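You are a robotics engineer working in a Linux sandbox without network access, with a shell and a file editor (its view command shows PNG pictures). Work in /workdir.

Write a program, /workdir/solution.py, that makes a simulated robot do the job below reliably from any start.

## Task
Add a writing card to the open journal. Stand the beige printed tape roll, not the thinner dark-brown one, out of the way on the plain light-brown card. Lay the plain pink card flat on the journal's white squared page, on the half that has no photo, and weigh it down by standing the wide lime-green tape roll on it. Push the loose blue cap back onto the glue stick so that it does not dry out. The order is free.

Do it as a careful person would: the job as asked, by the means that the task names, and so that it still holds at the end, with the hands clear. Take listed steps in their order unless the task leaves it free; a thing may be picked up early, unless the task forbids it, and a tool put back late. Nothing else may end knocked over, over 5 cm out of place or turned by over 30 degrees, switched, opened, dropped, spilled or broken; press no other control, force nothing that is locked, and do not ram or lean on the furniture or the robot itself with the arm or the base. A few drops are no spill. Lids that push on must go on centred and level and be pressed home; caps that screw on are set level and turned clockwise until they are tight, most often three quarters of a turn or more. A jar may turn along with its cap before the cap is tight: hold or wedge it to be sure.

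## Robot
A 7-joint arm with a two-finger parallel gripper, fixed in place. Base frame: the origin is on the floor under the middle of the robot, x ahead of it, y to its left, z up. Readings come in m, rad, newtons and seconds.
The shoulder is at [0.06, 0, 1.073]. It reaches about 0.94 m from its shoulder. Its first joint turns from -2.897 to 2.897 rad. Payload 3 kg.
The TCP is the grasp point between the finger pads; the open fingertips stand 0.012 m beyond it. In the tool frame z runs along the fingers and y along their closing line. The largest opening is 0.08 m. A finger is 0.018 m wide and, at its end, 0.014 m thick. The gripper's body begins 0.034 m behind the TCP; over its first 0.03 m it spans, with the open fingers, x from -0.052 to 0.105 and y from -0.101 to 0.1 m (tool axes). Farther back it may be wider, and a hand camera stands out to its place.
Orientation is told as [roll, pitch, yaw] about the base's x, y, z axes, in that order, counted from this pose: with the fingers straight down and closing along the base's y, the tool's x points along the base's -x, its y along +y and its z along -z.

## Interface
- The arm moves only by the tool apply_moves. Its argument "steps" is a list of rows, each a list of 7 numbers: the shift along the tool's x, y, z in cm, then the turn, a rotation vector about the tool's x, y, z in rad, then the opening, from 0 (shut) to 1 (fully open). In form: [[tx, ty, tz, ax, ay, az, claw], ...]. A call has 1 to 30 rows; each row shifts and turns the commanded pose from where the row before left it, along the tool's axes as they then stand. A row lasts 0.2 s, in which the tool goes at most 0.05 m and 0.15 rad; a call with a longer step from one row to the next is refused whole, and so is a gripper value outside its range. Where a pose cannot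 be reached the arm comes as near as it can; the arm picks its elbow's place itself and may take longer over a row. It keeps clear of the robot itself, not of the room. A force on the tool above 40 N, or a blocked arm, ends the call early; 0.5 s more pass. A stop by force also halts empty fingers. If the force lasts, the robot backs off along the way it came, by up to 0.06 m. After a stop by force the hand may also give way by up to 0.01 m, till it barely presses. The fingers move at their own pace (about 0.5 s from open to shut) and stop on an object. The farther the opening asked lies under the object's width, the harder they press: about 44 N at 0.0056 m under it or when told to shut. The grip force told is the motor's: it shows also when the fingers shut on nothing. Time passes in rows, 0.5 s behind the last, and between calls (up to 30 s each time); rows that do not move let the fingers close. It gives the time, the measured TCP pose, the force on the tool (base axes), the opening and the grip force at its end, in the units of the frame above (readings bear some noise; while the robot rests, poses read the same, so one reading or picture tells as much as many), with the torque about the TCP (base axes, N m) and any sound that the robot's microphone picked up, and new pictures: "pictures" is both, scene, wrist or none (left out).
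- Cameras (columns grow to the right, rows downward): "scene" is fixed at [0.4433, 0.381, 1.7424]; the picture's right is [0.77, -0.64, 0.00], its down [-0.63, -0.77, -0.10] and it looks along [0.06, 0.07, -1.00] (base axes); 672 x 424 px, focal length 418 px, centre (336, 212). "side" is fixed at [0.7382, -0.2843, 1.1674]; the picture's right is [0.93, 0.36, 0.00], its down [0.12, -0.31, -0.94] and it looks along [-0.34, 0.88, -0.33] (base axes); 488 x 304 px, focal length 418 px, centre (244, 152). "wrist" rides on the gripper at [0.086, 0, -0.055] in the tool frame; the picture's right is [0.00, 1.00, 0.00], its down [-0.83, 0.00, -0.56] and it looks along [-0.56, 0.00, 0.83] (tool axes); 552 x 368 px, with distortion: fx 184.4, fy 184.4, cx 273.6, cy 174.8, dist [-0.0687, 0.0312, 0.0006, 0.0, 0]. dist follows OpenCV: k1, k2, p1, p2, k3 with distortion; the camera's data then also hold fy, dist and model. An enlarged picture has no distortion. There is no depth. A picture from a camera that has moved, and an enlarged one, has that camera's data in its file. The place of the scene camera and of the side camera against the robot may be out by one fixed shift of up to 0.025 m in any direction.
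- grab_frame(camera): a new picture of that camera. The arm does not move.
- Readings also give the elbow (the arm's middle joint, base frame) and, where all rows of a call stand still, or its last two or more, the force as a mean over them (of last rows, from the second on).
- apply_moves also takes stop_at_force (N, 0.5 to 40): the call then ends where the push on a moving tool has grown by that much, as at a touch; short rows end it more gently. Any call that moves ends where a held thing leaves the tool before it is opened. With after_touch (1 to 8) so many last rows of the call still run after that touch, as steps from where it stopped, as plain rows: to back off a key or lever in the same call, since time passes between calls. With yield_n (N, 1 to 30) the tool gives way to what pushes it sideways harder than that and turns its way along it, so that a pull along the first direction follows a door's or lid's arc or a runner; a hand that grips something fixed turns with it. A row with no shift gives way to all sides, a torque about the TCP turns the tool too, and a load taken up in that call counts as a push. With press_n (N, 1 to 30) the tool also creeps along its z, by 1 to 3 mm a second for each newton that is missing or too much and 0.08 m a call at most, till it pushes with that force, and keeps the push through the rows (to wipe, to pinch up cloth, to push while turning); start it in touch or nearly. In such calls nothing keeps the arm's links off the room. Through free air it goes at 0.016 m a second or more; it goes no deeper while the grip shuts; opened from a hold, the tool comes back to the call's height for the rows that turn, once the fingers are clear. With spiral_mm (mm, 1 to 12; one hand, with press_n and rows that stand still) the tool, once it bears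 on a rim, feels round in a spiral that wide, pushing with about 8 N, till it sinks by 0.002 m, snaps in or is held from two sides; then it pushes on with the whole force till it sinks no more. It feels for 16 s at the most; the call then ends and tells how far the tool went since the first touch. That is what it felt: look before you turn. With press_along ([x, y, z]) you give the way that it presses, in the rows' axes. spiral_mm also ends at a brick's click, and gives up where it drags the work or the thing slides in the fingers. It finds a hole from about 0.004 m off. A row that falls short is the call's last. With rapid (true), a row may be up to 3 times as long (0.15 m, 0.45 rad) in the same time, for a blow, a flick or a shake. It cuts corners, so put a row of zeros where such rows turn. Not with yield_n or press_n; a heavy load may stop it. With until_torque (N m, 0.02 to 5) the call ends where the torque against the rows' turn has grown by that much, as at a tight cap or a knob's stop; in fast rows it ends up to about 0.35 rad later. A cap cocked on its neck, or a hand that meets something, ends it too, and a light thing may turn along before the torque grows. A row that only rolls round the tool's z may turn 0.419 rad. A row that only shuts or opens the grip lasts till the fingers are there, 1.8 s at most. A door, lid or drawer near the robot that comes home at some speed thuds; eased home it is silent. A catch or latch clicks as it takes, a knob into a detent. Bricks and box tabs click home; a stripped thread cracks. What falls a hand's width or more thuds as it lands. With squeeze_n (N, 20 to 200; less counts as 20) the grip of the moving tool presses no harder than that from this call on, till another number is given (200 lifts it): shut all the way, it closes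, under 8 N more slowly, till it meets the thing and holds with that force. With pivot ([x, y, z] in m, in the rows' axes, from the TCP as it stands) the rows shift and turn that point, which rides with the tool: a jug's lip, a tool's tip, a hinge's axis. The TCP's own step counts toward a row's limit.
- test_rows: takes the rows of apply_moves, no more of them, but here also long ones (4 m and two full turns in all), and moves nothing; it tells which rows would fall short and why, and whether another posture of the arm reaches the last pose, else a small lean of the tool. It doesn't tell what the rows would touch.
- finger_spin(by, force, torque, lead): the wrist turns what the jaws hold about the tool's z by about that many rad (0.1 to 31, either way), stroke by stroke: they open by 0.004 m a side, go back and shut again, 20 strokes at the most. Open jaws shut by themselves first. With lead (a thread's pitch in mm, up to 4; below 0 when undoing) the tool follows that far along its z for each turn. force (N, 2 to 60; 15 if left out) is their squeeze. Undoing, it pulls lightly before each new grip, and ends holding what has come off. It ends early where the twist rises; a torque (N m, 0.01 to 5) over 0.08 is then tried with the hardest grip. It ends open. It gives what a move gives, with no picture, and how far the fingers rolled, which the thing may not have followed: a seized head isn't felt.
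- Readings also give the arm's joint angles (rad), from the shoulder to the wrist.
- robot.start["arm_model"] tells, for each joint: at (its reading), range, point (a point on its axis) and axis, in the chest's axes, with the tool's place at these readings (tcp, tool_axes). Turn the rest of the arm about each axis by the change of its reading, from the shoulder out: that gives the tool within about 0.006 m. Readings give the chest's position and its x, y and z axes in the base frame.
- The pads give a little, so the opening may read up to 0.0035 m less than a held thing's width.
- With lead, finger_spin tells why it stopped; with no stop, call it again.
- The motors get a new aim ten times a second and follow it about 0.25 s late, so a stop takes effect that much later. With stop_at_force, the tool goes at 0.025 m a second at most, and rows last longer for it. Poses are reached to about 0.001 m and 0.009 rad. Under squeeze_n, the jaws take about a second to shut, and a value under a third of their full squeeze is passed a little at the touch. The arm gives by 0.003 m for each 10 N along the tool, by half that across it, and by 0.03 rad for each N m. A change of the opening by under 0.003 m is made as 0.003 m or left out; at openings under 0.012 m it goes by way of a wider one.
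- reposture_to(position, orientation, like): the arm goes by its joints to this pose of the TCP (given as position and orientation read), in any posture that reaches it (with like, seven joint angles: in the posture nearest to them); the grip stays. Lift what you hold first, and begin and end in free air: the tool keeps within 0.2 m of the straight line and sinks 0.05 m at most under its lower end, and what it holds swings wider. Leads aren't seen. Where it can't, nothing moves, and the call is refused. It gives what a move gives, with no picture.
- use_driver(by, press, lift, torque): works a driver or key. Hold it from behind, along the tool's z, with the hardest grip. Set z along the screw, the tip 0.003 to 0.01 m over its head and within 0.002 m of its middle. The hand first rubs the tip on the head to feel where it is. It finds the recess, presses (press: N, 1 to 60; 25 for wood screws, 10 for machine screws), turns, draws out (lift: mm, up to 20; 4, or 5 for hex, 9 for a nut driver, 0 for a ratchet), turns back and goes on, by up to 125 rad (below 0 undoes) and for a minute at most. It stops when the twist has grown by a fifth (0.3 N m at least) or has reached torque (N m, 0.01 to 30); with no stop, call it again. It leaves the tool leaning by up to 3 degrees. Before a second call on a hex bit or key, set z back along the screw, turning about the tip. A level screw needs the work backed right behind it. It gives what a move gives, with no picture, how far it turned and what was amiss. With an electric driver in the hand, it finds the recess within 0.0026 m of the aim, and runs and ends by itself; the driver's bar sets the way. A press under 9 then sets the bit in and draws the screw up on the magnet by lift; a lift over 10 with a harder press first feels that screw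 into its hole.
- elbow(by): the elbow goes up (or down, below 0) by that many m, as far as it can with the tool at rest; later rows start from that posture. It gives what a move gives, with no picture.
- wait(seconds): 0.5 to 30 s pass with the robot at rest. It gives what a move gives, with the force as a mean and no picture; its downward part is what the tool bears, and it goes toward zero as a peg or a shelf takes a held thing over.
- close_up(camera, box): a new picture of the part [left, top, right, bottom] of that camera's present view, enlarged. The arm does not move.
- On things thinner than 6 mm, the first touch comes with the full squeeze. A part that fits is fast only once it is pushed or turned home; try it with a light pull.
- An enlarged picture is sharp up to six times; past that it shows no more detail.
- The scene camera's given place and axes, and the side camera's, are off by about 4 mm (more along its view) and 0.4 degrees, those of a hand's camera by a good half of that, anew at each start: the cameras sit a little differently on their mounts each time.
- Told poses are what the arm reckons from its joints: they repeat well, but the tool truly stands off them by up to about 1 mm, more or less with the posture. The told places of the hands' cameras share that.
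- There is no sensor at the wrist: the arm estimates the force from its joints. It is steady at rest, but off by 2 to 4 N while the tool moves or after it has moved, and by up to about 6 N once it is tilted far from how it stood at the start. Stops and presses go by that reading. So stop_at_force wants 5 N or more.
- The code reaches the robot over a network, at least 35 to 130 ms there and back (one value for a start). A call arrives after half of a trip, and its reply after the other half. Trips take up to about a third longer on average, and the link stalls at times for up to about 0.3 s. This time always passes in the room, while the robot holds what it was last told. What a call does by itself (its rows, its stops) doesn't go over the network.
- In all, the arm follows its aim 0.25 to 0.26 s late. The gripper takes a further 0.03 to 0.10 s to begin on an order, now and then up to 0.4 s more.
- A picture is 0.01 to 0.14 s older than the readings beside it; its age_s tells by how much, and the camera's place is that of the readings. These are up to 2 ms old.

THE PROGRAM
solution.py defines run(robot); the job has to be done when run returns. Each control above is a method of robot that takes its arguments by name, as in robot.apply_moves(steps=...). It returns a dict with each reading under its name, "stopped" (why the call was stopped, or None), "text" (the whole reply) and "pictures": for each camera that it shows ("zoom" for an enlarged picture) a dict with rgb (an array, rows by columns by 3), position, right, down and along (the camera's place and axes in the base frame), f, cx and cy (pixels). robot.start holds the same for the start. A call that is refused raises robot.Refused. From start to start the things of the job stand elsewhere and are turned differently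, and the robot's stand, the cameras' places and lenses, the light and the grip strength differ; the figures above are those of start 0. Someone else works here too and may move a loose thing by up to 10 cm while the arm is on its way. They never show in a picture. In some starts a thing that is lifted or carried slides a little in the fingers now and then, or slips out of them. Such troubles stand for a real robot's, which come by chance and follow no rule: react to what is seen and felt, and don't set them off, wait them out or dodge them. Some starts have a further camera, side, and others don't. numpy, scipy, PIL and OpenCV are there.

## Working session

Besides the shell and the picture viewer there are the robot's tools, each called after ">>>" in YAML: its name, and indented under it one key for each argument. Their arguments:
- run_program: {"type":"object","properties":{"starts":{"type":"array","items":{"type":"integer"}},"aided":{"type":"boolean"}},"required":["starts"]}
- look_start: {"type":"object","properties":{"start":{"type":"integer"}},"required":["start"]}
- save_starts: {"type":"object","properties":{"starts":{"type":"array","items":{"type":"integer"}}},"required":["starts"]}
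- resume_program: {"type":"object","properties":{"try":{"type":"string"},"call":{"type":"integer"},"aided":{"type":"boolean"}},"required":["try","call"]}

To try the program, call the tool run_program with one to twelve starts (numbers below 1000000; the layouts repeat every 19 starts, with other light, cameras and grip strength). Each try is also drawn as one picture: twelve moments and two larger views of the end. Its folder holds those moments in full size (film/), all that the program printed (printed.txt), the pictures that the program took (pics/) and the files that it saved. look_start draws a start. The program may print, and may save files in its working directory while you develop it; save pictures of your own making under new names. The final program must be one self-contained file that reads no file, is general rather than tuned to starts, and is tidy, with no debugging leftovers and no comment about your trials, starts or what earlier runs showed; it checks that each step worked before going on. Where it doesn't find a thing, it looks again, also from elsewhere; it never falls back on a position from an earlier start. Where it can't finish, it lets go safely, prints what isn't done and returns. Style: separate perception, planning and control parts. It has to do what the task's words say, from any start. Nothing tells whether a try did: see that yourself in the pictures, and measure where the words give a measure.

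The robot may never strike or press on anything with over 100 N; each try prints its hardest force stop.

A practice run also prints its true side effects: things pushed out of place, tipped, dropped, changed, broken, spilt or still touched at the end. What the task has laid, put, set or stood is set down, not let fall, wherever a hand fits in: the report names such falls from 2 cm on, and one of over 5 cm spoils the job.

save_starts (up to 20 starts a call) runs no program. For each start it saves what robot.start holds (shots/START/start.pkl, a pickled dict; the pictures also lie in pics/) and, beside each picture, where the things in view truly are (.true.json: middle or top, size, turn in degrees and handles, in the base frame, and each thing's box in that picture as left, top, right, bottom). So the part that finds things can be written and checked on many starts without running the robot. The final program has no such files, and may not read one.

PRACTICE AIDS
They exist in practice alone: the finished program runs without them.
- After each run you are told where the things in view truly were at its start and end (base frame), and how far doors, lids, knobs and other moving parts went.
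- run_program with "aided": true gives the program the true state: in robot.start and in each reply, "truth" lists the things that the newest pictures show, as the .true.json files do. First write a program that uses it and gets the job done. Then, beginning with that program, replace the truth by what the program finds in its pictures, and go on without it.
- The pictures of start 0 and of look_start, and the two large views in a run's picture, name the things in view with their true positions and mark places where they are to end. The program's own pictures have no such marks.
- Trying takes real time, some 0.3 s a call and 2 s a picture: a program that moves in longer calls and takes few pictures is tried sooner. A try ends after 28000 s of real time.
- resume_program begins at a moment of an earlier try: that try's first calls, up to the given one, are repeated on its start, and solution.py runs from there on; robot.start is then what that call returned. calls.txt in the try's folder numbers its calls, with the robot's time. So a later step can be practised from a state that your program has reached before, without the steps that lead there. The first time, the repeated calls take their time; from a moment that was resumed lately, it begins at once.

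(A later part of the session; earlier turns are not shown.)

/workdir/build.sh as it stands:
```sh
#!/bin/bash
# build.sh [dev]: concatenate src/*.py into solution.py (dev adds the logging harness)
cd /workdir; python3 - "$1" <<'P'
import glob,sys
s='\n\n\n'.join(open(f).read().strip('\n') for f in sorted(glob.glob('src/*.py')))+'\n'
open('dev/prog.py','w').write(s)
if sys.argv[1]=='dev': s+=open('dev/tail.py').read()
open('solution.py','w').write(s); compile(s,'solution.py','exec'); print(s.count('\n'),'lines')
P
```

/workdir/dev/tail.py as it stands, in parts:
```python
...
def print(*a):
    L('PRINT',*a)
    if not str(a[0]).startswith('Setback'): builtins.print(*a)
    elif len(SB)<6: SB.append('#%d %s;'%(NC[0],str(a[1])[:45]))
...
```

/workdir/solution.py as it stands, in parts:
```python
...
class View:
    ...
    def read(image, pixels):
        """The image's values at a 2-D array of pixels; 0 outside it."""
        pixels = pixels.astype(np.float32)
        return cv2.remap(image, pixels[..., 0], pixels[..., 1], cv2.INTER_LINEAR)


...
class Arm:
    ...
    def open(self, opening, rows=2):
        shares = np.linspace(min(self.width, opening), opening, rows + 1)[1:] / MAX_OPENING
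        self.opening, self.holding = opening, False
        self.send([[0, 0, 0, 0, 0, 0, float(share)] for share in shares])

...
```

View /workdir/runs/069_start1038/film.png

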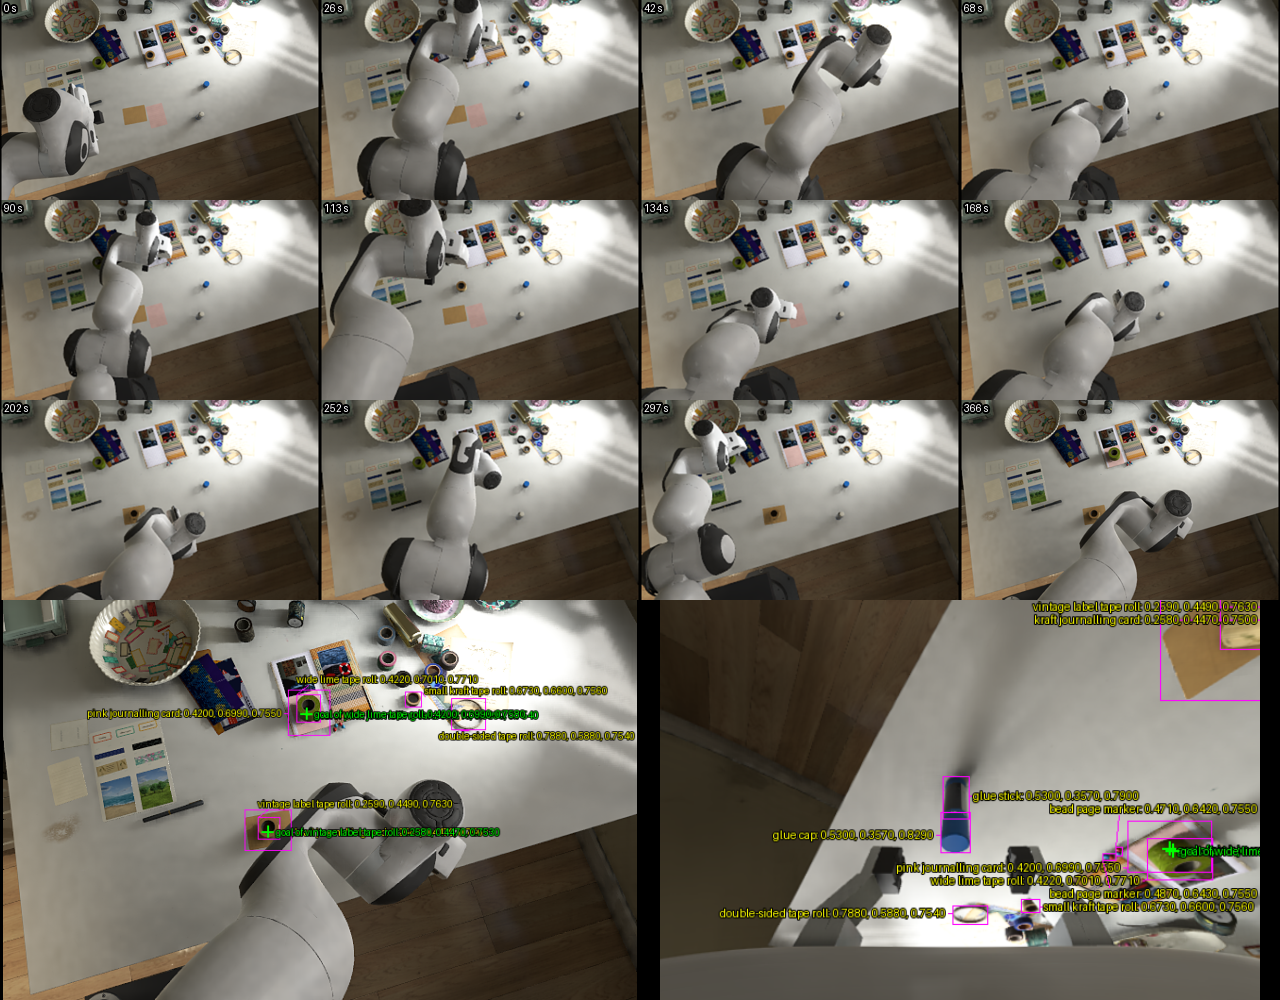

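```bash
cd /workdir && cat src/50_job.py
```

```text
# ---------------------------------------------------------------- the job

Goal = namedtuple("Goal", "words is_done do needs")
Hold = namedtuple("Hold", "height opening squeeze")     # the TCP over the thing's foot; the opening to take it with
HOLDS = {"beige roll": Hold(0.019, 0.08, 30), "lime roll": Hold(0.025, 0.08, 30),
         "cap": Hold(0.02, 0.055, 40), "glue stick": Hold(0.055, 0.055, 25),
         "capped stick": Hold(STICK_SHOULDER + 0.02, 0.055, 40)}
PARTS = {"capped stick": ("glue stick", "cap")}
HELD_CAP = Cylinder(0.008, 0.02)        # as much of it as surely hides the stick from the hand's camera
CARRY_HEIGHT = 0.03                     # of a carried thing over the desk, where nothing is in its way
ATTEMPTS = 5


class Job:
    def __init__(self, robot):
        self.arm = Arm(robot)
        self.eye = Observer(self.arm)
        self.model = self.arm.model
        self.put_back = None            # sets down what is in the hand
        self.grip_error = 0.0           # by how much it is held higher than planned
        self.lime_home = None           # where it stood before it was lifted
        self.stick_home = None          # where it stood before it had to make room
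        self.cap_handled = False        # since then it may have fallen on its head, or onto the stick
        self.cap_fast = False
        self.lost_at = {}               # where things should have been when the hand came down on them
        self.bad_grips = {name: [] for name in HOLDS}
        self.bad_grabs = []

    def run(self):
        beige = Goal("stand the beige tape roll on the light-brown card",
                     lambda: self.stands_on_card("beige roll", "brown card"),
                     lambda: self.stand_on_card("beige roll", "brown card"), None)
        card = Goal("lay the pink card on the free half of the page", self.card_is_laid, self.lay_card, None)
        lime = Goal("stand the lime tape roll on the pink card",
                    lambda: self.stands_on_card("lime roll", "pink card"),
                    lambda: self.stand_on_card("lime roll", "pink card"), card)
        cap = Goal("push the cap onto the glue stick", self.stick_is_capped, self.cap_stick, None)
        stick = Goal("put the glue stick back in its place", self.stick_is_home,
                     lambda: self.shift_stick(self.stick_home), None)
        self.prepare()
        undone = self.work([beige, card, lime, cap, stick])
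        for words in undone:
            print("Not done:", words)
        if not undone:
            print("All done.")

    def work(self, goals):
        """Go through the goals, then again through those that do not hold; returns, in words, what is left."""
        undone = goals
        for _ in range(3):
            failed = []
            try:
                for goal in undone:
                    if goal.needs in failed or not self.attempt(lambda: self.achieve(goal)):
                        failed.append(goal)
            except Clinging:
                return [goal.words for goal in failed] + ["leave the glue stick in its place, with the hand clear"]
            undone = [goal for goal in goals if not self.attempt(goal.is_done, 2)]
            if not undone:
                break
        self.attempt(self.stand_clear, 2)
        return [goal.words for goal in undone]

    def attempt(self, action, attempts=ATTEMPTS):
        """What the action returns; after a setback the hand is freed and the action is tried again."""
        for _ in range(attempts):
            try:
                return action()
            except SETBACKS as setback:
                print("Setback:", setback)
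                self.recover()
        return None

    @staticmethod
    def achieve(goal):
        if not goal.is_done():
            goal.do()
            if not goal.is_done():
                raise Setback(f"the try to {goal.words} did not work out")
        return True

    def recover(self):
        """Set down what the hand holds, in its place or else right below, and lift the hand clear."""
        for step in (self.put_back, self.lower_load):
            if step and self.arm.holding:
                self.try_once(step)
        self.try_once(lambda: self.arm.open(max(self.arm.opening, min(self.arm.width + 0.01, MAX_OPENING), 0.04)))
        self.try_once(self.stand_clear)
        self.try_once(self.straighten)

    @staticmethod
    def try_once(action):
        try:
            action()
        except SETBACKS as setback:
            print("Setback:", setback)

    def lower_load(self):
        self.arm.ease(Pose(at_height(self.arm.pose.position, self.eye.desk + FINGERTIP), self.arm.pose.axes))

    def stand_clear(self):
        pose = self.arm.pose
        rise = self.eye.desk + HEADROOM + 0.03 + depth_below(pose.axes, hand_boxes(MAX_OPENING)) - pose.position[2]
        if rise > 0:
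            self.arm.shift(rise * UP, step=0.02)

    def straighten(self):
        """If the arm has wound itself up, lift the hand well clear and bring the arm into a plain posture."""
        joints, pose = self.arm.reading["joint angles"], self.arm.pose
        if abs(joints[2]) + abs(joints[4]) > 1.0:
            self.try_once(lambda: self.arm.go(Pose(at_height(pose.position, self.eye.desk + 0.25), pose.axes)))
            plain = self.model.from_polar([0.55, self.model.azimuth(pose.position), self.eye.desk + 0.28, 0, 0, 0])
            self.arm.reposture(plain, self.model.plain_posture(plain))

    def mind_stick(self, *places):
        """The glue stick is easily knocked over: before low work near it, see that it still stands where it did."""
        stick = self.eye.places.get(self.stick_name())
        if stick and any(gap(stick.position, place.position) < 0.3 for place in places):
            self.try_once(lambda: self.eye.locate(self.stick_name()))

    def stick_name(self):
        return "capped stick" if self.cap_fast else "glue stick"

    # -- getting ready

    def prepare(self):
        self.attempt(lambda: self.eye.calibrate_camera("pink card"))
        for name in ("brown card", "page", "beige roll", "lime roll", "cap", "glue stick"):
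            self.attempt(lambda: self.eye.survey(self.eye.locate(name).position), 1)
        self.attempt(self.feel_desk)

    def feel_desk(self):
        card = self.eye.locate("pink card")
        descent = plan_descent(self.model, card.position + FINGERTIP * UP, 0.0, 0.03, self.eye.obstacles("pink card"))
        if descent is None:
            raise Setback("the hand has no room to touch the desk")
        self.arm.opening = 0.03
        self.eye.hover(raised(descent[1], 0.05))
        self.touch(descent[1], 0.012)
        self.eye.correct_height(self.arm.pose.position[2] - FINGERTIP)
        self.stand_clear()

    def touch(self, pose, doubt):
        """Bring the fingertips lightly down on a surface, whose height is known within a doubt."""
        self.arm.approach(raised(pose, doubt))
        if not self.arm.ease(raised(pose, -doubt)):
            raise Setback("the fingers met no ground")

    # -- standing things

    def plan_move(self, name, target, *around_target):
        """Poses to take a cylinder and to stand it on a point."""
        hold, source = HOLDS[name], self.eye.places[name].position
        ignored = (name, "page", "pink card", "brown card", *PARTS.get(name, ()))
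        for spot in (target, source):
            self.eye.survey(spot)
        obstacles = self.eye.obstacles(*ignored), self.eye.obstacles(*ignored, *around_target)
        return plan_transfer(self.model, source + hold.height * UP, target + hold.height * UP, hold.opening,
                             *obstacles, self.bad_grips[name])

    def take(self, name, pose):
        """Grip a cylinder, looking at it from above and again from between the fingers.

        If these close looks lost it before and yet it had not moved, they only count where they find it."""
        hold, cylinder, known = HOLDS[name], CYLINDERS[name], self.eye.places[name]
        misled = name in self.lost_at and gap(self.lost_at.pop(name), known.position) < 0.003
        self.arm.opening = hold.opening
        self.eye.hover(raised(pose, cylinder.height + 0.015))
        try:
            for _ in range(2):
                seen = self.eye.glance(name)
                if seen and seen.lying == known.lying and gap(seen.position, pose.position) < 0.006:
                    pose = Pose(at_height(seen.position, pose.position[2]), pose.axes)
                elif not misled:
                    self.lost_at[name] = known.position
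                    raise Setback(f"the {name} has moved")
                self.arm.approach(pose)
            self.arm.shut(hold.squeeze)
            if abs(self.arm.width - 2 * cylinder.radius) > 0.004:
                self.arm.open(hold.opening)
                raise Setback(f"the fingers missed the {name}")
        except Setback:
            self.bad_grips[name].append(pose)
            raise
        self.grip_error = self.arm.pose.position[2] - pose.position[2]
        self.put_back = lambda: self.set_down(name, pose)

    def carry(self, name, pose):
        """Bring the held cylinder over a pose, as low as is free."""
        hold, cylinder = HOLDS[name], CYLINDERS[name]
        reach = cylinder.radius + 0.01
        boxes = hand_boxes(2 * cylinder.radius) + [((-reach, -reach, -0.01), (reach, reach, hold.height))]
        lowest = max(self.eye.desk + CARRY_HEIGHT + hold.height, pose.position[2] + 0.02)
        poses = plan_carry(self.model, self.arm.pose, pose, boxes, self.eye.obstacles(name), lowest)
        self.arm.go(poses[0], step=0.015)
        self.arm.go(*poses[1:])
        if self.arm.width < 2 * cylinder.radius - 0.008:
            self.arm.holding = False
            raise Setback(f"the {name} slipped out of the fingers")

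    def set_down(self, name, pose):
        if gap(self.arm.pose.position, pose.position) > 0.015:
            self.carry(name, pose)
        self.arm.go(Pose(at_height(pose.position, self.arm.pose.position[2]), pose.axes))
        if self.arm.pose.position[2] < pose.position[2] + 0.018 or not self.arm.feel(raised(pose, 0.018)):
            self.arm.ease(raised(pose, self.grip_error - 0.0005))
        self.arm.open(HOLDS[name].opening)
        self.eye.places[name] = Sighting(pose.position - HOLDS[name].height * UP, 0.0, 0.0)
        self.arm.shift(0.04 * UP, step=0.015)

    def stand_on_card(self, name, card_name):
        card = self.eye.locate(card_name)
        self.mind_stick(card, self.eye.places[name])
        roll = self.eye.locate(name)
        if name == "lime roll" and self.lime_home is None:
            self.lime_home = roll.position
        take, put = self.plan_move(name, card.position)
        self.take(name, take)
        self.carry(name, short_of(put))
        seen = self.eye.glance(card_name, held=CYLINDERS[name])
        if seen is None or gap(seen.position, card.position) > 0.012:
            raise Setback(f"the {card_name} has moved")
        self.set_down(name, Pose(seen.position + HOLDS[name].height * UP, put.axes))

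    def stands_on_card(self, name, card_name):
        roll = self.eye.locate(name)
        card = self.eye.places.get(card_name)
        if card is None or gap(card.position, roll.position) > 0.03:
            return False
        card = self.eye.glance(card_name) or self.eye.locate(card_name)
        offset = np.abs((roll.position - card.position) @ turn(card.yaw * UP))[:2]
        return bool(np.all(offset + CYLINDERS[name].radius < [CARD_LENGTH / 2, CARD_WIDTH / 2]))

    # -- the pink card

    def card_is_laid(self):
        card = self.eye.locate("pink card")
        page = self.eye.places.get("page")
        if page and gap(card.position, page.position) < 0.05:
            page = self.eye.glance("page") or page
        return page is not None and lies_at(card, card_place(page), 0.01)

    def lay_card(self):
        page = self.eye.locate("page")
        beige, lime = (self.eye.places.get(name) for name in ("beige roll", "lime roll"))
        if beige and gap(beige.position, page.position) < 0.09:
            raise Setback("the beige roll is still on the page")
        if self.lime_home is not None and lime and gap(lime.position, page.position) < 0.09:
            self.eye.locate("lime roll")
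            take, put = self.plan_move("lime roll", self.lime_home)
            self.take("lime roll", take)
            self.set_down("lime roll", put)
        if gap(self.eye.places["pink card"].position, page.position) > 0.05:
            self.put_card_down(*self.pinch_card(self.bring_card_to_edge()))
        goal = card_place(self.eye.places["page"])
        self.slide_card([goal], lambda card: lies_at(card, goal, 0.008) or gap(card.position, goal.position) > 0.06,
                        "page")

    def slide_card(self, goals, outcome, *under):
        """Slide the card towards one of the goals, stroke by stroke, till outcome(card) has something to return."""
        edge = self.eye.edge
        card = self.eye.locate("pink card")
        for _ in range(15):
            result = outcome(card)
            if result:
                return result
            obstacles = self.eye.obstacles("pink card", *under)
            clutter = (lambda points: np.zeros(1)) if under else self.eye.clutter_map()
            strokes = plan_slide(self.model, card, goals, edge, obstacles, clutter) \
                or plan_slide(self.model, card, roomy_goals(card, edge, obstacles), edge, obstacles, clutter)
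            if strokes is None:
                raise Setback("there is no free way to slide the pink card")
            self.stroke_card(strokes[0], 0.002 if under else 0.003)
            card = self.eye.glance("pink card") or self.eye.locate("pink card")
        raise Setback("the pink card does not follow the fingers")

    def stroke_card(self, stroke, depth):
        first, last = stroke_poses(stroke)
        self.arm.opening = stroke.grip.opening
        self.eye.hover(raised(first, 0.035))
        seen = self.eye.glance("pink card")
        if seen and gap(seen.position, stroke.start) < 0.005:
            self.touch(first, 0.006)
            self.arm.rub(last, depth)
            done = np.clip(gap(self.arm.pose.position, first.position) / gap(last.position, first.position), 0, 1)
            place = stroke.start + done * (stroke.end - stroke.start)
            self.eye.places["pink card"] = Sighting(place[:3], place[3], 0.0)
        self.stand_clear()

    def bring_card_to_edge(self):
        """Slide the card till one end overhangs the desk where the hand can get at it."""
        card = self.eye.places["pink card"]
        nearest = min(edge_goals(self.model, self.eye.edge, self.bad_grabs), default=card,
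                      key=lambda goal: gap(goal.position, card.position))
        self.mind_stick(card, nearest)
        self.eye.measure_edge(nearest.position)
        edge = self.eye.edge

        def grab(seen):
            return overhangs(seen, edge) and plan_grab(self.model, edge, seen.position, self.bad_grabs)

        return self.slide_card(edge_goals(self.model, edge, self.bad_grabs), grab)

    def pinch_card(self, grab):
        """Take the overhanging card by its faces and lift it; returns the hand's side and the card's free length."""
        arm, edge = self.arm, self.eye.edge
        card = self.eye.places["pink card"]
        yaw = bearing(edge.inward) + wrap(card.yaw - bearing(edge.inward), math.pi)
        forward, axes = heading(yaw), pitched(yaw, 0, grab.side)
        length = ((card.position - edge.point) @ edge.inward + 0.009 + FINGERTIP) + CARD_LENGTH / 2
        pinch = Pose(card.position + (CARD_LENGTH / 2 - length) * forward + 0.0005 * UP, axes)
        before = Pose(pinch.position - 0.05 * forward, axes)
        arm.opening = 0.04
        self.eye.hover(Pose(before.position + 0.22 * UP, leaning(self.model.azimuth(before.position))))
        try:
            arm.reposture(raised(before, 0.22), grab.joints)
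            arm.go(raised(before, 0.07))
            seen = self.eye.glance("pink card")
            if seen and gap(seen.position, card.position) < 0.005:
                arm.go(before, step=0.02)
                arm.approach(pinch)
                arm.shut(40)
        except Setback:
            self.bad_grabs.append(card.position)
            arm.go(Pose(at_height(before.position, arm.pose.position[2]), arm.pose.axes), step=0.01)
            raise
        if not arm.holding:
            raise Setback("the pink card has moved")
        self.put_back = lambda: self.put_card_down(grab.side, length)
        arm.go(raised(pinch, 0.02), step=0.007)
        arm.go(Pose(pinch.position + 0.045 * UP + 0.02 * forward, pitched(yaw, 0.25, grab.side)),
               Pose(pinch.position + 0.095 * UP + 0.03 * forward, pitched(yaw, LAY_PITCH, grab.side)), step=0.015)
        if self.eye.glance("pink card", card.position):
            arm.holding = False
            raise Setback("the fingers missed the pink card")
        return grab.side, length

    def put_card_down(self, side, length):
        arm, page = self.arm, self.eye.places["page"]
        boxes = hand_boxes(0) + [((-CARD_WIDTH / 2, 0, 0), (CARD_WIDTH / 2, 0, length))]
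        for _ in range(3):
            place = card_place(page)
            poses = plan_lay(place, side, length)
            route = plan_carry(self.model, arm.pose, poses[0], boxes, self.eye.obstacles("pink card"),
                               poses[0].position[2] + CARRY_HEIGHT)
            arm.go(route[0], step=0.015)
            arm.go(*route[1:])
            page = self.eye.glance("page", radius=0.11) or page
            if lies_at(card_place(page), place, 0.008):
                break
        if not arm.feel(raised(poses[0], 0.008)):
            arm.ease(poses[0])
        arm.open(MAX_OPENING, 6)
        arm.go(*poses[1:], step=0.003, turn_step=0.04)
        self.eye.places["pink card"] = place
        arm.shift(0.04 * UP, step=0.015)

    # -- the glue stick

    def stick_is_capped(self):
        return self.cap_fast and bool(self.eye.locate("capped stick"))

    def cap_stick(self):
        arm, eye = self.arm, self.eye
        stick = eye.places.get("glue stick")
        eye.places.pop("capped stick", None)
        try:
            self.seat_cap(self.fetch_cap(eye.locate("glue stick")))
        except NotFound:
            if not (self.cap_handled and stick and eye.inspect("capped stick", stick.position)):
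                raise
            self.reseat_cap()
        self.cap_fast = True
        eye.places["capped stick"] = eye.places.pop("glue stick")
        eye.places.pop("cap", None)
        self.let_go_of_stick()
        arm.shift(0.04 * UP, step=0.01)

    def fetch_cap(self, stick):
        """Take the cap and bring it over the stick; returns the pose in which it is to go home."""
        try:
            if self.eye.locate("cap").lying or self.cap_handled:
                self.right_cap()
            take, put = self.plan_move("cap", stick.position + STICK_SHOULDER * UP, "glue stick")
        except NoRoom:
            if gap(self.eye.places["cap"].position, stick.position) < 0.15:
                self.move_stick_aside()
            raise
        self.take("cap", take)
        self.cap_handled = True
        self.carry("cap", raised(put, 0.015))
        return put

    def seat_cap(self, pose):
        """Lower the held cap over the stick's tip and press it on, till it snaps in or stands a light pull."""
        arm, snaps = self.arm, self.arm.snaps
        for offset in (0.0, 0.0015, -0.0015, 0.003, -0.003):
            home = self.centre_cap(raised(pose, 0.028), offset)
            arm.feel(raised(home, -0.003), step=0.0015)
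            if arm.pose.position[2] < home.position[2] + 0.007:
                arm.press_home(snaps)
                if arm.snaps > snaps or self.stick_follows():
                    return
            arm.shift(0.015 * UP, step=0.005)
        raise Setback("the cap does not go home on the stick")

    def reseat_cap(self):
        """The cap has slipped onto the stick: grip it there and see that it is fast."""
        stick = self.eye.places["glue stick"] = self.eye.places["capped stick"]
        pose, _ = self.plan_move("capped stick", stick.position)
        self.take("capped stick", pose)
        if not self.stick_follows():
            self.seat_cap(pose)

    def stick_follows(self):
        """Whether the stick comes along when the cap on it is lifted a little; both are lowered again."""
        arm, eye, pose = self.arm, self.eye, self.arm.pose
        before = eye.glance("glue stick", held=HELD_CAP) or eye.places["glue stick"]
        arm.shift(0.008 * UP, step=0.004)
        after = eye.glance("glue stick", held=HELD_CAP)
        eye.places["glue stick"] = before
        arm.ease(pose)
        return after is None or gap(after.position, before.position) > 0.003

    def let_go_of_stick(self):
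        """If the capped stick clings to a finger, jiggle it loose between the fingers, where it cannot fall over."""
        for _ in range(20):
            if not self.stick_clings():
                return
            print("The glue stick clings to a finger.")
            self.arm.open(2 * CYLINDERS["cap"].radius + 0.004)
            self.arm.jiggle()
        raise Clinging

    def stick_clings(self):
        """Open the fingers, and wider if in doubt: whether the cap keeps going along with one of them."""
        arm = self.arm
        for opening in (HOLDS["cap"].opening, 0.072):
            arm.open(opening)
            if not cap_at_finger(self.eye.wrist_view(arm.pose.position, 0.06), arm.pose, opening):
                return False
        return True

    def move_stick_aside(self):
        """Make room for the hand at the cap."""
        stick = self.eye.locate("glue stick")
        if self.stick_home is None:
            self.stick_home = stick.position
        self.shift_stick(spot_aside(self.model, stick, self.eye.places["cap"], self.eye.edge,
                                    self.eye.obstacles("glue stick"), self.eye.clutter_map()))

    def shift_stick(self, spot):
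        """Move the stick straight to a spot; it is barely lifted, so that it cannot fall far."""
        name = self.stick_name()
        take, put = self.plan_move(name, spot)
        put = Pose(put.position, take.axes)
        self.take(name, take)
        self.put_back = None
        self.arm.go(raised(self.arm.pose, 0.003), raised(put, 0.003), step=0.006)
        self.set_down(name, put)

    def stick_is_home(self):
        return self.stick_home is None or gap(self.eye.locate(self.stick_name()).position, self.stick_home) < 0.02

    def right_cap(self):
        """If the cap, which the hand is looking at, has fallen over, stand it on its open end again."""
        for _ in range(6):
            clutter, mouth = self.eye.clutter_map(), self.eye.cap_mouth()
            if mouth[2] < -0.5:
                return
            take, put = plan_righting(self.model, self.eye.places["cap"], mouth, HOLDS["cap"], self.eye.edge,
                                      self.eye.obstacles("cap", "pink card", "brown card"), clutter)
            self.cap_handled = True
            self.take("cap", take)
            self.carry("cap", put)
            self.set_down("cap", put)
            self.straighten()
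            self.eye.locate("cap")
        raise Setback("the cap does not come to stand")

    def centre_cap(self, pose, offset):
        """Bring the held cap over the stick, but for an offset along the camera's view; returns its pose at home."""
        arm, eye = self.arm, self.eye
        arm.go(pose, step=0.01)
        level = turn(bearing(pose.axes[:, 1]) * UP - math.pi / 2 * UP)
        for _ in range(6):
            cap, share = fit_held_cap(eye.wrist_view(arm.pose.position - 0.008 * UP, 0.03),
                                      Pose(arm.pose.position - (HOLDS["cap"].height + self.grip_error) * UP, level))
            stick = eye.glance("glue stick", held=HELD_CAP)
            if stick is None or share < 0.3:
                raise Setback("the cap and the glue stick are not to be seen together")
            miss = stick.position + STICK_SHOULDER * UP + offset * level[:, 0] - cap
            if math.hypot(*miss[:2]) < 0.0012:
                return Pose(arm.pose.position + miss, pose.axes)
            arm.go(Pose(arm.pose.position + miss * [1, 1, 0], pose.axes), step=0.005)
        raise Setback("the cap does not come to rest over the glue stick")


def run(robot):
    Job(robot).run()
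```

```bash
cd /workdir && cat dev/tail.py && cat src/30_control.py
```

```text
# ======== dev harness (not part of the final program)
import json, pickle, time, traceback, builtins
TN={'beige roll':'vintage label tape roll','brown card':'kraft journalling card','pink card':'pink journalling card','page':'squared page lower half','lime roll':'wide lime tape roll','glue stick':'glue stick','capped stick':'glue stick','cap':'glue cap'}
LOG=open('log.txt','w'); TRUTH={}; VIEWS=[]
def L(*a): LOG.write(' '.join(str(x) for x in a)+'\n'); LOG.flush()
np.set_printoptions(precision=4,suppress=True,linewidth=200)
SB=[]; JOB=[]
def print(*a):
    L('PRINT',*a)
    if not str(a[0]).startswith('Setback'): builtins.print(*a)
    elif len(SB)<6: SB.append('#%d %s;'%(NC[0],str(a[1])[:45]))
_ji=Job.__init__
NOSIDE=True
def ji(self,robot):
    JOB.append(self); _ji(self,robot)
    if NOSIDE: self.eye.pictures={k:v for k,v in self.eye.pictures.items() if k!='side'}
Job.__init__=ji
_call=Arm.call; NC=[0]
def call(self,control,**kw):
    r=_call(self,control,**kw); NC[0]+=1
    for th in r.get('truth') or []:
        if th['name'] in TN.values():
            o=TRUTH.get(th['name']); c=th.get('centre',th.get('top'))
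            if o and (np.linalg.norm(np.subtract(c,o.get('centre',o.get('top'))))>0.0025 or abs(th.get('tilt',0)-o.get('tilt',0))>1): L('   TRUE',th['name'][:9],c,th['yaw'],th.get('tilt'))
            TRUTH[th['name']]=th
    if 'position' in r: L('  #%d'%NC[0],control[:5],len(kw.get('steps',[])),{k:v for k,v in kw.items() if k in('press_n','stop_at_force','squeeze_n')} or '','t',r['clock'],r['position'],'F',r['contact_force'],'w',r['grip_width'],'q%.1f,%.1f'%(r['joint angles'][2],r['joint angles'][4]),(r['stopped'] or '')[:100],r.get('heard') or '')
    else: VIEWS.append(dict(call=NC[0],pic=list(r['pictures'].values())[0],pose=tuple(self.pose),width=self.width,truth=dict(TRUTH)))
    return r
Arm.call=call
_rec=Observer.recognise
def recognise(self,view,name,near,radius,expected=None):
    s=_rec(self,view,name,near,radius,expected); t=TRUTH.get(TN[name]); VIEWS[-1].update(name=name,near=near,radius=radius,error=self.camera_error.copy())
    if s is None:
        f=find_shape(view,SHAPES[name],self.ground(near),radius,self.on_desk); L('  #%d'%NC[0],'SEE',name,'None r',radius,f and round(f[0].score,2))
    else: L('  #%d'%NC[0],'SEE',name,s.position,round(math.degrees(s.yaw),1),'score %.2f'%s.score,'LYING' if s.lying else '','' if not t else 'err %s'%((s.position-t.get('centre',t.get('top')))[:2]*1000).round(1))
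    return s
Observer.recognise=recognise
def traced(cls,n,show=None):
    f=getattr(cls,n)
    def g(self,*a,**k):
        L(n,*[x for x in a if isinstance(x,str)]); r=f(self,*a,**k)
        if show: L('  ->',show(self,r))
        return r
    setattr(cls,n,g)
for n in 'take carry set_down slide_card pinch_card put_card_down cap_stick recover'.split(): traced(Job,n)
traced(Job,'plan_move',lambda s,r:[s.model.to_polar(p).round(2) for p in r]); traced(Job,'centre_cap',lambda s,r:r.position)
traced(Observer,'locate'); traced(Observer,'calibrate_camera',lambda s,r:(s.camera_error,s.desk)); traced(Observer,'correct_height',lambda s,r:(s.camera_error,s.desk))
traced(Observer,'measure_edge',lambda s,r:(s.edge.point@s.edge.inward,math.degrees(bearing(s.edge.inward))))
_fc=fit_held_cap
def fit_held_cap(view,frame):
    p,sh=_fc(view,frame)
    t=TRUTH.get('glue cap'); L('  held cap',(p-frame.position)@frame.axes*1000,'share %.2f'%sh,t and ('err',(p+0.014*UP-t['centre'])*1000,t['tilt']))
    return p,sh
_ps=plan_slide
def plan_slide(model,*a):
    t0=time.process_time(); s=_ps(model,*a); s and L('  slide',len(s),s[0].start,s[0].end,np.round(s[0].grip,2),round(time.process_time()-t0,1)); return s
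_run=run
def run(robot):
    t0=time.time()
    try: _run(robot)
    except Exception: L(traceback.format_exc()); builtins.print(traceback.format_exc()[-600:])
    P=JOB[0].eye.places
    try:
        R=turn(P['page'].yaw*UP); f=lambda a,b:((P[a].position-P[b].position)@R*1000)[:2].round(1)
        builtins.print('card',f('pink card','page'),round(math.degrees(wrap(P['pink card'].yaw-P['page'].yaw,math.pi))),'lime',f('lime roll','pink card'),'beige',f('beige roll','brown card'),'|',*SB)
    except KeyError: builtins.print(*SB)
    L('real',time.time()-t0,'cpu',time.process_time()); pickle.dump(VIEWS,open('views.pkl','wb'))
# ---------------------------------------------------------------- control

class Arm:
    """Turns poses into robot calls, and notices when one goes wrong."""

    def __init__(self, robot):
        self.robot, self.reading = robot, robot.start
        self.model = ArmModel(robot.start)
        self.opening = MAX_OPENING      # as asked
        self.holding = False
        self.snaps = 0                  # how many the microphone has picked up

    @property
    def pose(self):
        return Pose(np.array(self.reading["position"], float),
                    Rotation.from_euler("xyz", self.reading["orientation"]).as_matrix() @ FINGERS_DOWN)

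    @property
    def width(self):
        return self.reading["grip_width"]

    def call(self, control, **arguments):
        try:
            reply = getattr(self.robot, control)(**arguments)
        except self.robot.Refused as refusal:
            raise Setback(f"the robot refused {control}: {refusal}") from None
        if "position" in reply:
            self.reading = reply
        self.snaps += "snap" in str(reply.get("heard"))
        return reply

    def rows(self, poses, step, turn_step):
        rows, last = [], self.pose
        for pose in poses:
            shift, spin = pose.position - last.position, turn_between(last.axes, pose.axes)
            count = math.ceil(max(np.linalg.norm(shift) / step, np.linalg.norm(spin) / turn_step, 1))
            for i in range(count):
                axes = last.axes @ turn(spin * i / count)
                rows.append([*map(float, 100 * shift @ axes / count), *map(float, spin / count),
                             self.opening / MAX_OPENING])
            last = pose
        return rows

    def send(self, rows, **options):
        """Run rows; returns why they were stopped, if they were."""
        for first in range(0, len(rows), 30):
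            stopped = self.call("apply_moves", steps=rows[first:first + 30], **options)["stopped"]
            if stopped and "left the tool" in stopped:
                self.holding = False
                raise Setback("it slipped out of the fingers")
            if stopped:
                return stopped
        return None

    def go(self, *poses, step=0.04, turn_step=0.13):
        """Move through free air along these poses; what the first go leaves of the way, a second makes up."""
        for route, slack in ((poses, 0.003), (poses[-1:], 0.008)):
            stopped = self.send(self.rows(route, step, turn_step))
            if stopped:
                raise Setback(f"the arm was stopped: {stopped}")
            if np.linalg.norm(self.pose.position - poses[-1].position) < slack:
                return
        raise Setback("the arm fell short of its aim")

    def shift(self, vector, step=0.04):
        self.go(Pose(self.pose.position + vector, self.pose.axes), step=step)

    def travel(self, goal, floor):
        """Go to a pose: up, over at a height that keeps the whole hand above the floor, and down."""
        start, boxes = self.pose, hand_boxes(MAX_OPENING)
        if gap(start.position, goal.position) > 0.012 or np.linalg.norm(turn_between(start.axes, goal.axes)) > 0.12:
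            height = floor + max(depth_below(pose.axes, boxes) for pose in (start, *self.model.arc(start, goal)))
        else:
            height = max(start.position[2], goal.position[2])
        first, last = (raised(pose, max(0, height - pose.position[2])) for pose in (start, goal))
        if first.position[2] > start.position[2] + 0.005:
            self.go(first)
        self.go(*self.model.arc(first, last))
        if last.position[2] > goal.position[2]:
            self.go(goal, step=0.02)

    def feel(self, goal, step=0.004):
        """Move gently to a pose; tells whether a touch ended the move. A stop counts once it recurs."""
        before = None
        for _ in range(5):
            if not self.send(self.rows([goal], step, 0.05), stop_at_force=6 if step > 0.001 else 5):
                return False
            if before is not None and np.linalg.norm(self.pose.position - before) < 0.0015:
                break
            before, step = self.pose.position, min(step, 0.001)
        return True

    def ease(self, goal):
        """Creep to a pose, so slowly that a touch on the way stays light enough for paper."""
        return self.feel(goal, step=0.0004)

    def approach(self, goal):
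        """Move gently to a pose that should be free."""
        if self.feel(goal) and np.linalg.norm(self.pose.position - goal.position) > 0.003:
            raise Setback("something is in the hand's way")

    def rest(self, rows=1, **options):
        return self.send([[0, 0, 0, 0, 0, 0, self.opening / MAX_OPENING]] * rows, **options)

    def open(self, opening, rows=2):
        shares = np.linspace(min(self.width, opening), opening, rows + 1)[1:] / MAX_OPENING
        self.opening, self.holding = opening, False
        self.send([[0, 0, 0, 0, 0, 0, float(share)] for share in shares])

    def shut(self, squeeze):
        self.opening = 0.0
        self.rest(3, squeeze_n=squeeze)
        self.holding = True

    def press_home(self, snaps):
        """Press what the hand holds straight down, ever harder till one more snap is heard; then take the load off."""
        down = -self.pose.axes[2]
        for force in (12, 17, 22, 26, 30):
            self.rest(8, press_n=force, press_along=down.tolist())
            if self.snaps > snaps:
                break
        else:
            self.send([[*map(float, 0.04 * down), 0, 0, 0, 0]] * 3)     # a little harder than press_n goes
        self.rest(6, press_n=3, press_along=down.tolist())

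    def jiggle(self):
        """Lift the hand a little, wag it along the closing line and about its axis, and bring it back."""
        start, lifted = self.pose, raised(self.pose, 0.005)
        wag = [Pose(lifted.position + 0.004 * side * start.axes[:, 1], start.axes @ turn([0, 0, 0.14 * side]))
               for side in (1, -1)]
        self.go(lifted, *wag * 6, lifted, start, step=0.0042, turn_step=0.145)

    def rub(self, goal, depth):
        """From a light touch, bear down and move to a pose at the same height; then lift off.

        The load comes on only while the fingers move, since a start under load jolts them."""
        start = self.pose
        shift, spin = (goal.position - start.position) * [1, 1, 0], turn_between(start.axes, goal.axes)
        count = int(np.clip(max(np.linalg.norm(shift) / 0.003, 2 + np.linalg.norm(spin) / 0.045), 4, 28))
        poses = [Pose(start.position + shift * i / count - min(i / 3, 1) * depth * UP,
                      start.axes @ turn(spin * max(i - 2, 0) / (count - 2))) for i in range(1, count + 1)]
        self.send(self.rows([*poses, poses[-1], raised(poses[-1], 0.015)], 0.02, 0.1))

    def reposture(self, pose, joints):
        orientation = Rotation.from_matrix(pose.axes @ FINGERS_DOWN).as_euler("xyz")
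        reply = self.call("reposture_to", position=pose.position.tolist(), orientation=orientation.tolist(),
                          like=joints.tolist())
        if reply["stopped"]:
            raise Setback(f"the arm was stopped: {reply['stopped']}")

    def picture(self, camera, box=None):
        if box is None:
            return self.call("grab_frame", camera=camera)["pictures"][camera]
        return self.call("close_up", camera=camera, box=box)["pictures"]["zoom"]
```

```bash
cd /workdir && ./build.sh dev && echo built
```

```text
1985 lines
built
```

>>> run_program:
  starts: [1038,1039,421]
  aided: true

```text
start 1038: the program ran to its end; ended at 330 s after 247 calls; force stops 0; side effects: none; picture: runs/070_start1038/film.png
truly, at the start (base frame, m): vintage label tape roll middle [0.4, 0.698, 0.767], turned -172.0 degrees; kraft journalling card middle [0.258, 0.447, 0.75], turned -95.0 degrees; pink journalling card middle [0.352, 0.417, 0.75], turned 179.0 degrees; squared page lower half top [0.421, 0.699, 0.754], turned 2.0 degrees; wide lime tape roll middle [0.159, 0.731, 0.766], turned 157.0 degrees; glue stick middle [0.53, 0.357, 0.79], turned 154.0 degrees; pen cap middle [0.11, 0.549, 0.756], turned 2.0 degrees; black journal pen middle [0.056, 0.547, 0.755], turned 2.0 degrees; meadow sticker photo middle [0.027, 0.616, 0.751], turned 0.0 degrees; beach sticker photo middle [-0.057, 0.616, 0.751], turned 0.0 degrees; floral washi strip middle [0.03, 0.692, 0.751], turned 1.0 degrees; sticker liner board middle [-0.015, 0.68, 0.751], turned 0.0 degrees; star washi strip middle [0.03, 0.728, 0.751], turned -1.0 degrees; vintage washi strip middle [-0.06, 0.692, 0.751], turned 2.0 degrees
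truly, at the end (base frame, m): vintage label tape roll middle [0.259, 0.448, 0.763], turned -170.0 degrees; kraft journalling card middle [0.258, 0.447, 0.75], turned -95.0 degrees; pink journalling card middle [0.419, 0.7, 0.755], turned -180.0 degrees; squared page lower half top [0.421, 0.699, 0.754], turned 2.0 degrees; wide lime tape roll middle [0.42, 0.7, 0.771], turned 138.0 degrees; glue stick middle [0.53, 0.357, 0.79], turned 153.0 degrees; glue cap middle [0.53, 0.357, 0.829], turned -5.0 degrees; bead page marker middle [0.471, 0.642, 0.755], turned to 0.4 degrees (shut -100.0, open 100.0); bead page marker middle [0.487, 0.643, 0.755], turned to 0.4 degrees (shut -100.0, open 100.0); small kraft tape roll middle [0.673, 0.66, 0.756], turned -78.0 degrees; double-sided tape roll middle [0.788, 0.588, 0.754], turned -93.0 degrees
truly, parts that move: bead page marker turns from -100 (shut) to 100 (open) degrees: 0.4 at the start, 0.4 to 0.4 on the way, 0.4 at the end; bead page marker turns from -100 (shut) to 100 (open) degrees: 0.4 at the start, 0.4 to 0.4 on the way, 0.4 at the end; squared page turns from 0 (shut) to 180 (open) degrees: 180 at the start, 180 to 180 on the way, 180 at the end; journal front cover turns from 0 (shut) to 180 (open) degrees: 180 at the start, 180 to 180 on the way, 180 at the end; checked page turns from 0 (shut) to 180 (open) degrees: -0 at the start, -0 to -0 on the way, -0 at the end; tea-stained page turns from 0 (shut) to 180 (open) degrees: -0 at the start, -0 to -0 on the way, -0 at the end; blue page turns from 0 (shut) to 180 (open) degrees: -0 at the start, -0 to -0 on the way, -0 at the end; wallet flap turns from 179 (shut) to 0 (open) degrees: -0 at the start, -0 to -0 on the way, -0 at the end
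All done.
card [0.7 2. ] -2 lime [ 0.5 -1.3] beige [ 1.  -0.8] |

start 1039: the program ran to its end; ended at 358 s after 275 calls; force stops 0; side effects: none; picture: runs/070_start1039/film.png
truly, at the start (base frame, m): vintage label tape roll middle [0.689, -0.349, 0.767], turned 79.0 degrees; kraft journalling card middle [0.44, -0.197, 0.75], turned 116.0 degrees; pink journalling card middle [0.314, -0.337, 0.75], turned 58.0 degrees; squared page lower half top [0.699, -0.371, 0.754], turned -88.0 degrees; wide lime tape roll middle [0.731, -0.109, 0.766], turned 67.0 degrees; glue stick middle [0.404, -0.423, 0.79], turned 107.0 degrees
truly, at the end (base frame, m): vintage label tape roll middle [0.439, -0.198, 0.763], turned 80.0 degrees; kraft journalling card middle [0.44, -0.197, 0.75], turned 116.0 degrees; pink journalling card middle [0.7, -0.369, 0.755], turned 90.0 degrees; squared page lower half top [0.699, -0.371, 0.754], turned -88.0 degrees; wide lime tape roll middle [0.694, -0.369, 0.771], turned -29.0 degrees; glue stick middle [0.404, -0.422, 0.79], turned 108.0 degrees; glue cap middle [0.404, -0.422, 0.829], turned -89.0 degrees; bead page marker middle [0.642, -0.421, 0.755], turned to 0.4 degrees (shut -100.0, open 100.0); bead page marker middle [0.643, -0.438, 0.755], turned to 0.4 degrees (shut -100.0, open 100.0); pen cap middle [0.549, -0.06, 0.756], turned -88.0 degrees; small kraft tape roll middle [0.66, -0.623, 0.756], turned -168.0 degrees; squared page middle [0.755, -0.371, 0.754], turned to 180.0 degrees (shut 0.0, open 180.0); journal front cover middle [0.755, -0.37, 0.752], turned to 180.0 degrees (shut 0.0, open 180.0); checked page middle [0.758, -0.468, 0.757], turned to -0.0 degrees (shut 0.0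, open 180.0); tea-stained page middle [0.758, -0.47, 0.756], turned to -0.0 degrees (shut 0.0, open 180.0); blue page middle [0.758, -0.472, 0.755], turned to -0.0 degrees (shut 0.0, open 180.0)
truly, parts that move: bead page marker turns from -100 (shut) to 100 (open) degrees: 0.4 at the start, 0.4 to 0.4 on the way, 0.4 at the end; bead page marker turns from -100 (shut) to 100 (open) degrees: 0.4 at the start, 0.4 to 0.4 on the way, 0.4 at the end; squared page turns from 0 (shut) to 180 (open) degrees: 180 at the start, 180 to 180 on the way, 180 at the end; journal front cover turns from 0 (shut) to 180 (open) degrees: 180 at the start, 180 to 180 on the way, 180 at the end; bead page marker turns from -100 (shut) to 100 (open) degrees: 0.4 at the start, 0.4 to 0.4 on the way, 0.4 at the end; checked page turns from 0 (shut) to 180 (open) degrees: -0 at the start, -0 to -0 on the way, -0 at the end; tea-stained page turns from 0 (shut) to 180 (open) degrees: -0 at the start, -0 to -0 on the way, -0 at the end; blue page turns from 0 (shut) to 180 (open) degrees: -0 at the start, -0 to -0 on the way, -0 at the end
All done.
card [0.1 2.1] -2 lime [-4.9  0.5] beige [-0.8 -0.8] | #180 it slipped out of the fingers; #201 the lime roll has moved;

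start 421: the program ran to its end; ended at 438 s after 305 calls; force stops 1, the hardest at 40 N; side effects: none; picture: runs/070_start421/film.png
truly, at the start (base frame, m): vintage label tape roll middle [0.631, 0.505, 0.767], turned -54.0 degrees; kraft journalling card middle [0.302, 0.394, 0.75], turned 59.0 degrees; pink journalling card middle [0.405, 0.268, 0.75], turned 140.0 degrees; squared page lower half top [0.65, 0.48, 0.754], turned -43.0 degrees; wide lime tape roll middle [0.487, 0.687, 0.766], turned 112.0 degrees; glue stick middle [0.774, -0.097, 0.79], turned 30.0 degrees
truly, at the end (base frame, m): vintage label tape roll middle [0.3, 0.391, 0.763], turned -118.0 degrees; kraft journalling card middle [0.302, 0.394, 0.75], turned 59.0 degrees; pink journalling card middle [0.65, 0.482, 0.755], turned 135.0 degrees; squared page lower half top [0.65, 0.48, 0.754], turned -43.0 degrees; wide lime tape roll middle [0.649, 0.48, 0.771], turned 93.0 degrees; glue stick middle [0.773, -0.096, 0.79], turned 30.0 degrees; glue cap middle [0.773, -0.096, 0.829], turned -71.0 degrees; double-sided tape roll middle [0.832, 0.142, 0.754], turned -138.0 degrees; botanical book page middle [0.874, 0.199, 0.75], its own corners [[0.785, 0.163, 0.75], [0.893, 0.104, 0.75], [0.963, 0.235, 0.75], [0.855, 0.293, 0.75]], 100% lying open; playground photo middle [0.862, 0.215, 0.751], its own corners [[0.799, 0.19, 0.751], [0.862, 0.147, 0.751], [0.925, 0.239, 0.751], [0.862, 0.283, 0.751]], 100% lying open; poem page middle [0.949, 0.162, 0.751], its own corners [[0.833, 0.204, 0.751], [0.884, 0.057, 0.75], [1.062, 0.122, 0.763], [1.013, 0.267, 0.75]], 100% lying open; small kraft tape roll middle [0.802, 0.274, 0.756], turned -123.0 degrees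; navy tape roll middle [0.89, 0.263, 0.757], turned -29.0 degrees; charcoal tape roll middle [0.936, 0.241, 0.761], turned 18.0 degrees; peach paper sheet middle [0.948, 0.231, 0.75], its own corners [[0.844, 0.196, 0.75], [0.959, 0.121, 0.75], [1.053, 0.267, 0.75], [0.938, 0.341, 0.75]], 100% lying open; scalloped note card middle [0.946, 0.26, 0.751], its own corners [[0.908, 0.262, 0.751], [0.964, 0.226, 0.751], [0.985, 0.259, 0.75], [0.929, 0.295, 0.751]], 100% lying open
truly, parts that move: squared page turns from 0 (shut) to 180 (open) degrees: 180 at the start, 180 to 180.1 on the way, 180 at the end; journal front cover turns from 0 (shut) to 180 (open) degrees: 180 at the start, 180 to 180 on the way, 180 at the end; checked page turns from 0 (shut) to 180 (open) degrees: -0 at the start, -0 to -0 on the way, -0 at the end; tea-stained page turns from 0 (shut) to 180 (open) degrees: -0 at the start, -0 to -0 on the way, -0 at the end; blue page turns from 0 (shut) to 180 (open) degrees: -0 at the start, -0 to -0 on the way, -0 at the end; bead page marker turns from -100 (shut) to 100 (open) degrees: 0.4 at the start, 0.4 to 0.4 on the way, 0.4 at the end; bead page marker turns from -100 (shut) to 100 (open) degrees: 0.4 at the start, 0.4 to 0.4 on the way, 0.4 at the end; wallet flap turns from 179 (shut) to 0 (open) degrees: -0 at the start, -0 to -0 on the way, -0 at the end
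All done.
card [0.7 1.5] -1 lime [-1.4 -1.1] beige [-3.5 -1.4] | #90 it slipped out of the fingers; #113 the beige roll has moved;
```

```bash
cd /workdir && ./build.sh && cmp solution.py dev/clean_v4.py && python3 - <<'E'
import re,numpy as np
for s in ('1038','1039','421'):
    L=open(f'runs/070_start{s}/log.txt').read().split('\n')
    print('==',s)
    for i,l in enumerate(L):
        m=re.search(r"F \[([^\]]*)\]",l)
        if m:
            F=np.array([float(x) for x in m.group(1).split(',')])
            if np.linalg.norm(F)>18 or re.search(r'\b[3-9]\d(\.\d)? N',l): print(i,l[:260])
E
```

```text
1916 lines
== 1038
273   #228 apply 8 {'press_n': 22} t 312.8 [0.53, 0.3576, 0.8343] F [-3.3, -3.3, 21.3] w 0.0267 q-0.5,0.4  snap
== 1039
331   #257 apply 8 {'press_n': 22} t 341.9 [0.4045, -0.4221, 0.8348] F [-0.5, 1.3, 20.6] w 0.0264 q-0.5,0.4  snap
== 421
217   #190 apply 24  t 260.0 [0.4918, 0.0923, 0.7642] F [0.4, -0.8, 0.7] w 0.0609 q0.3,0.1 stopped in row 2: the force on the tool passed its limit at 40 N (the readings are from after the st 
356   #286 apply 8 {'press_n': 22} t 414.8 [0.7731, -0.0968, 0.8352] F [-1.9, 0.4, 20.3] w 0.0258 q-0.5,0.5  snap
```

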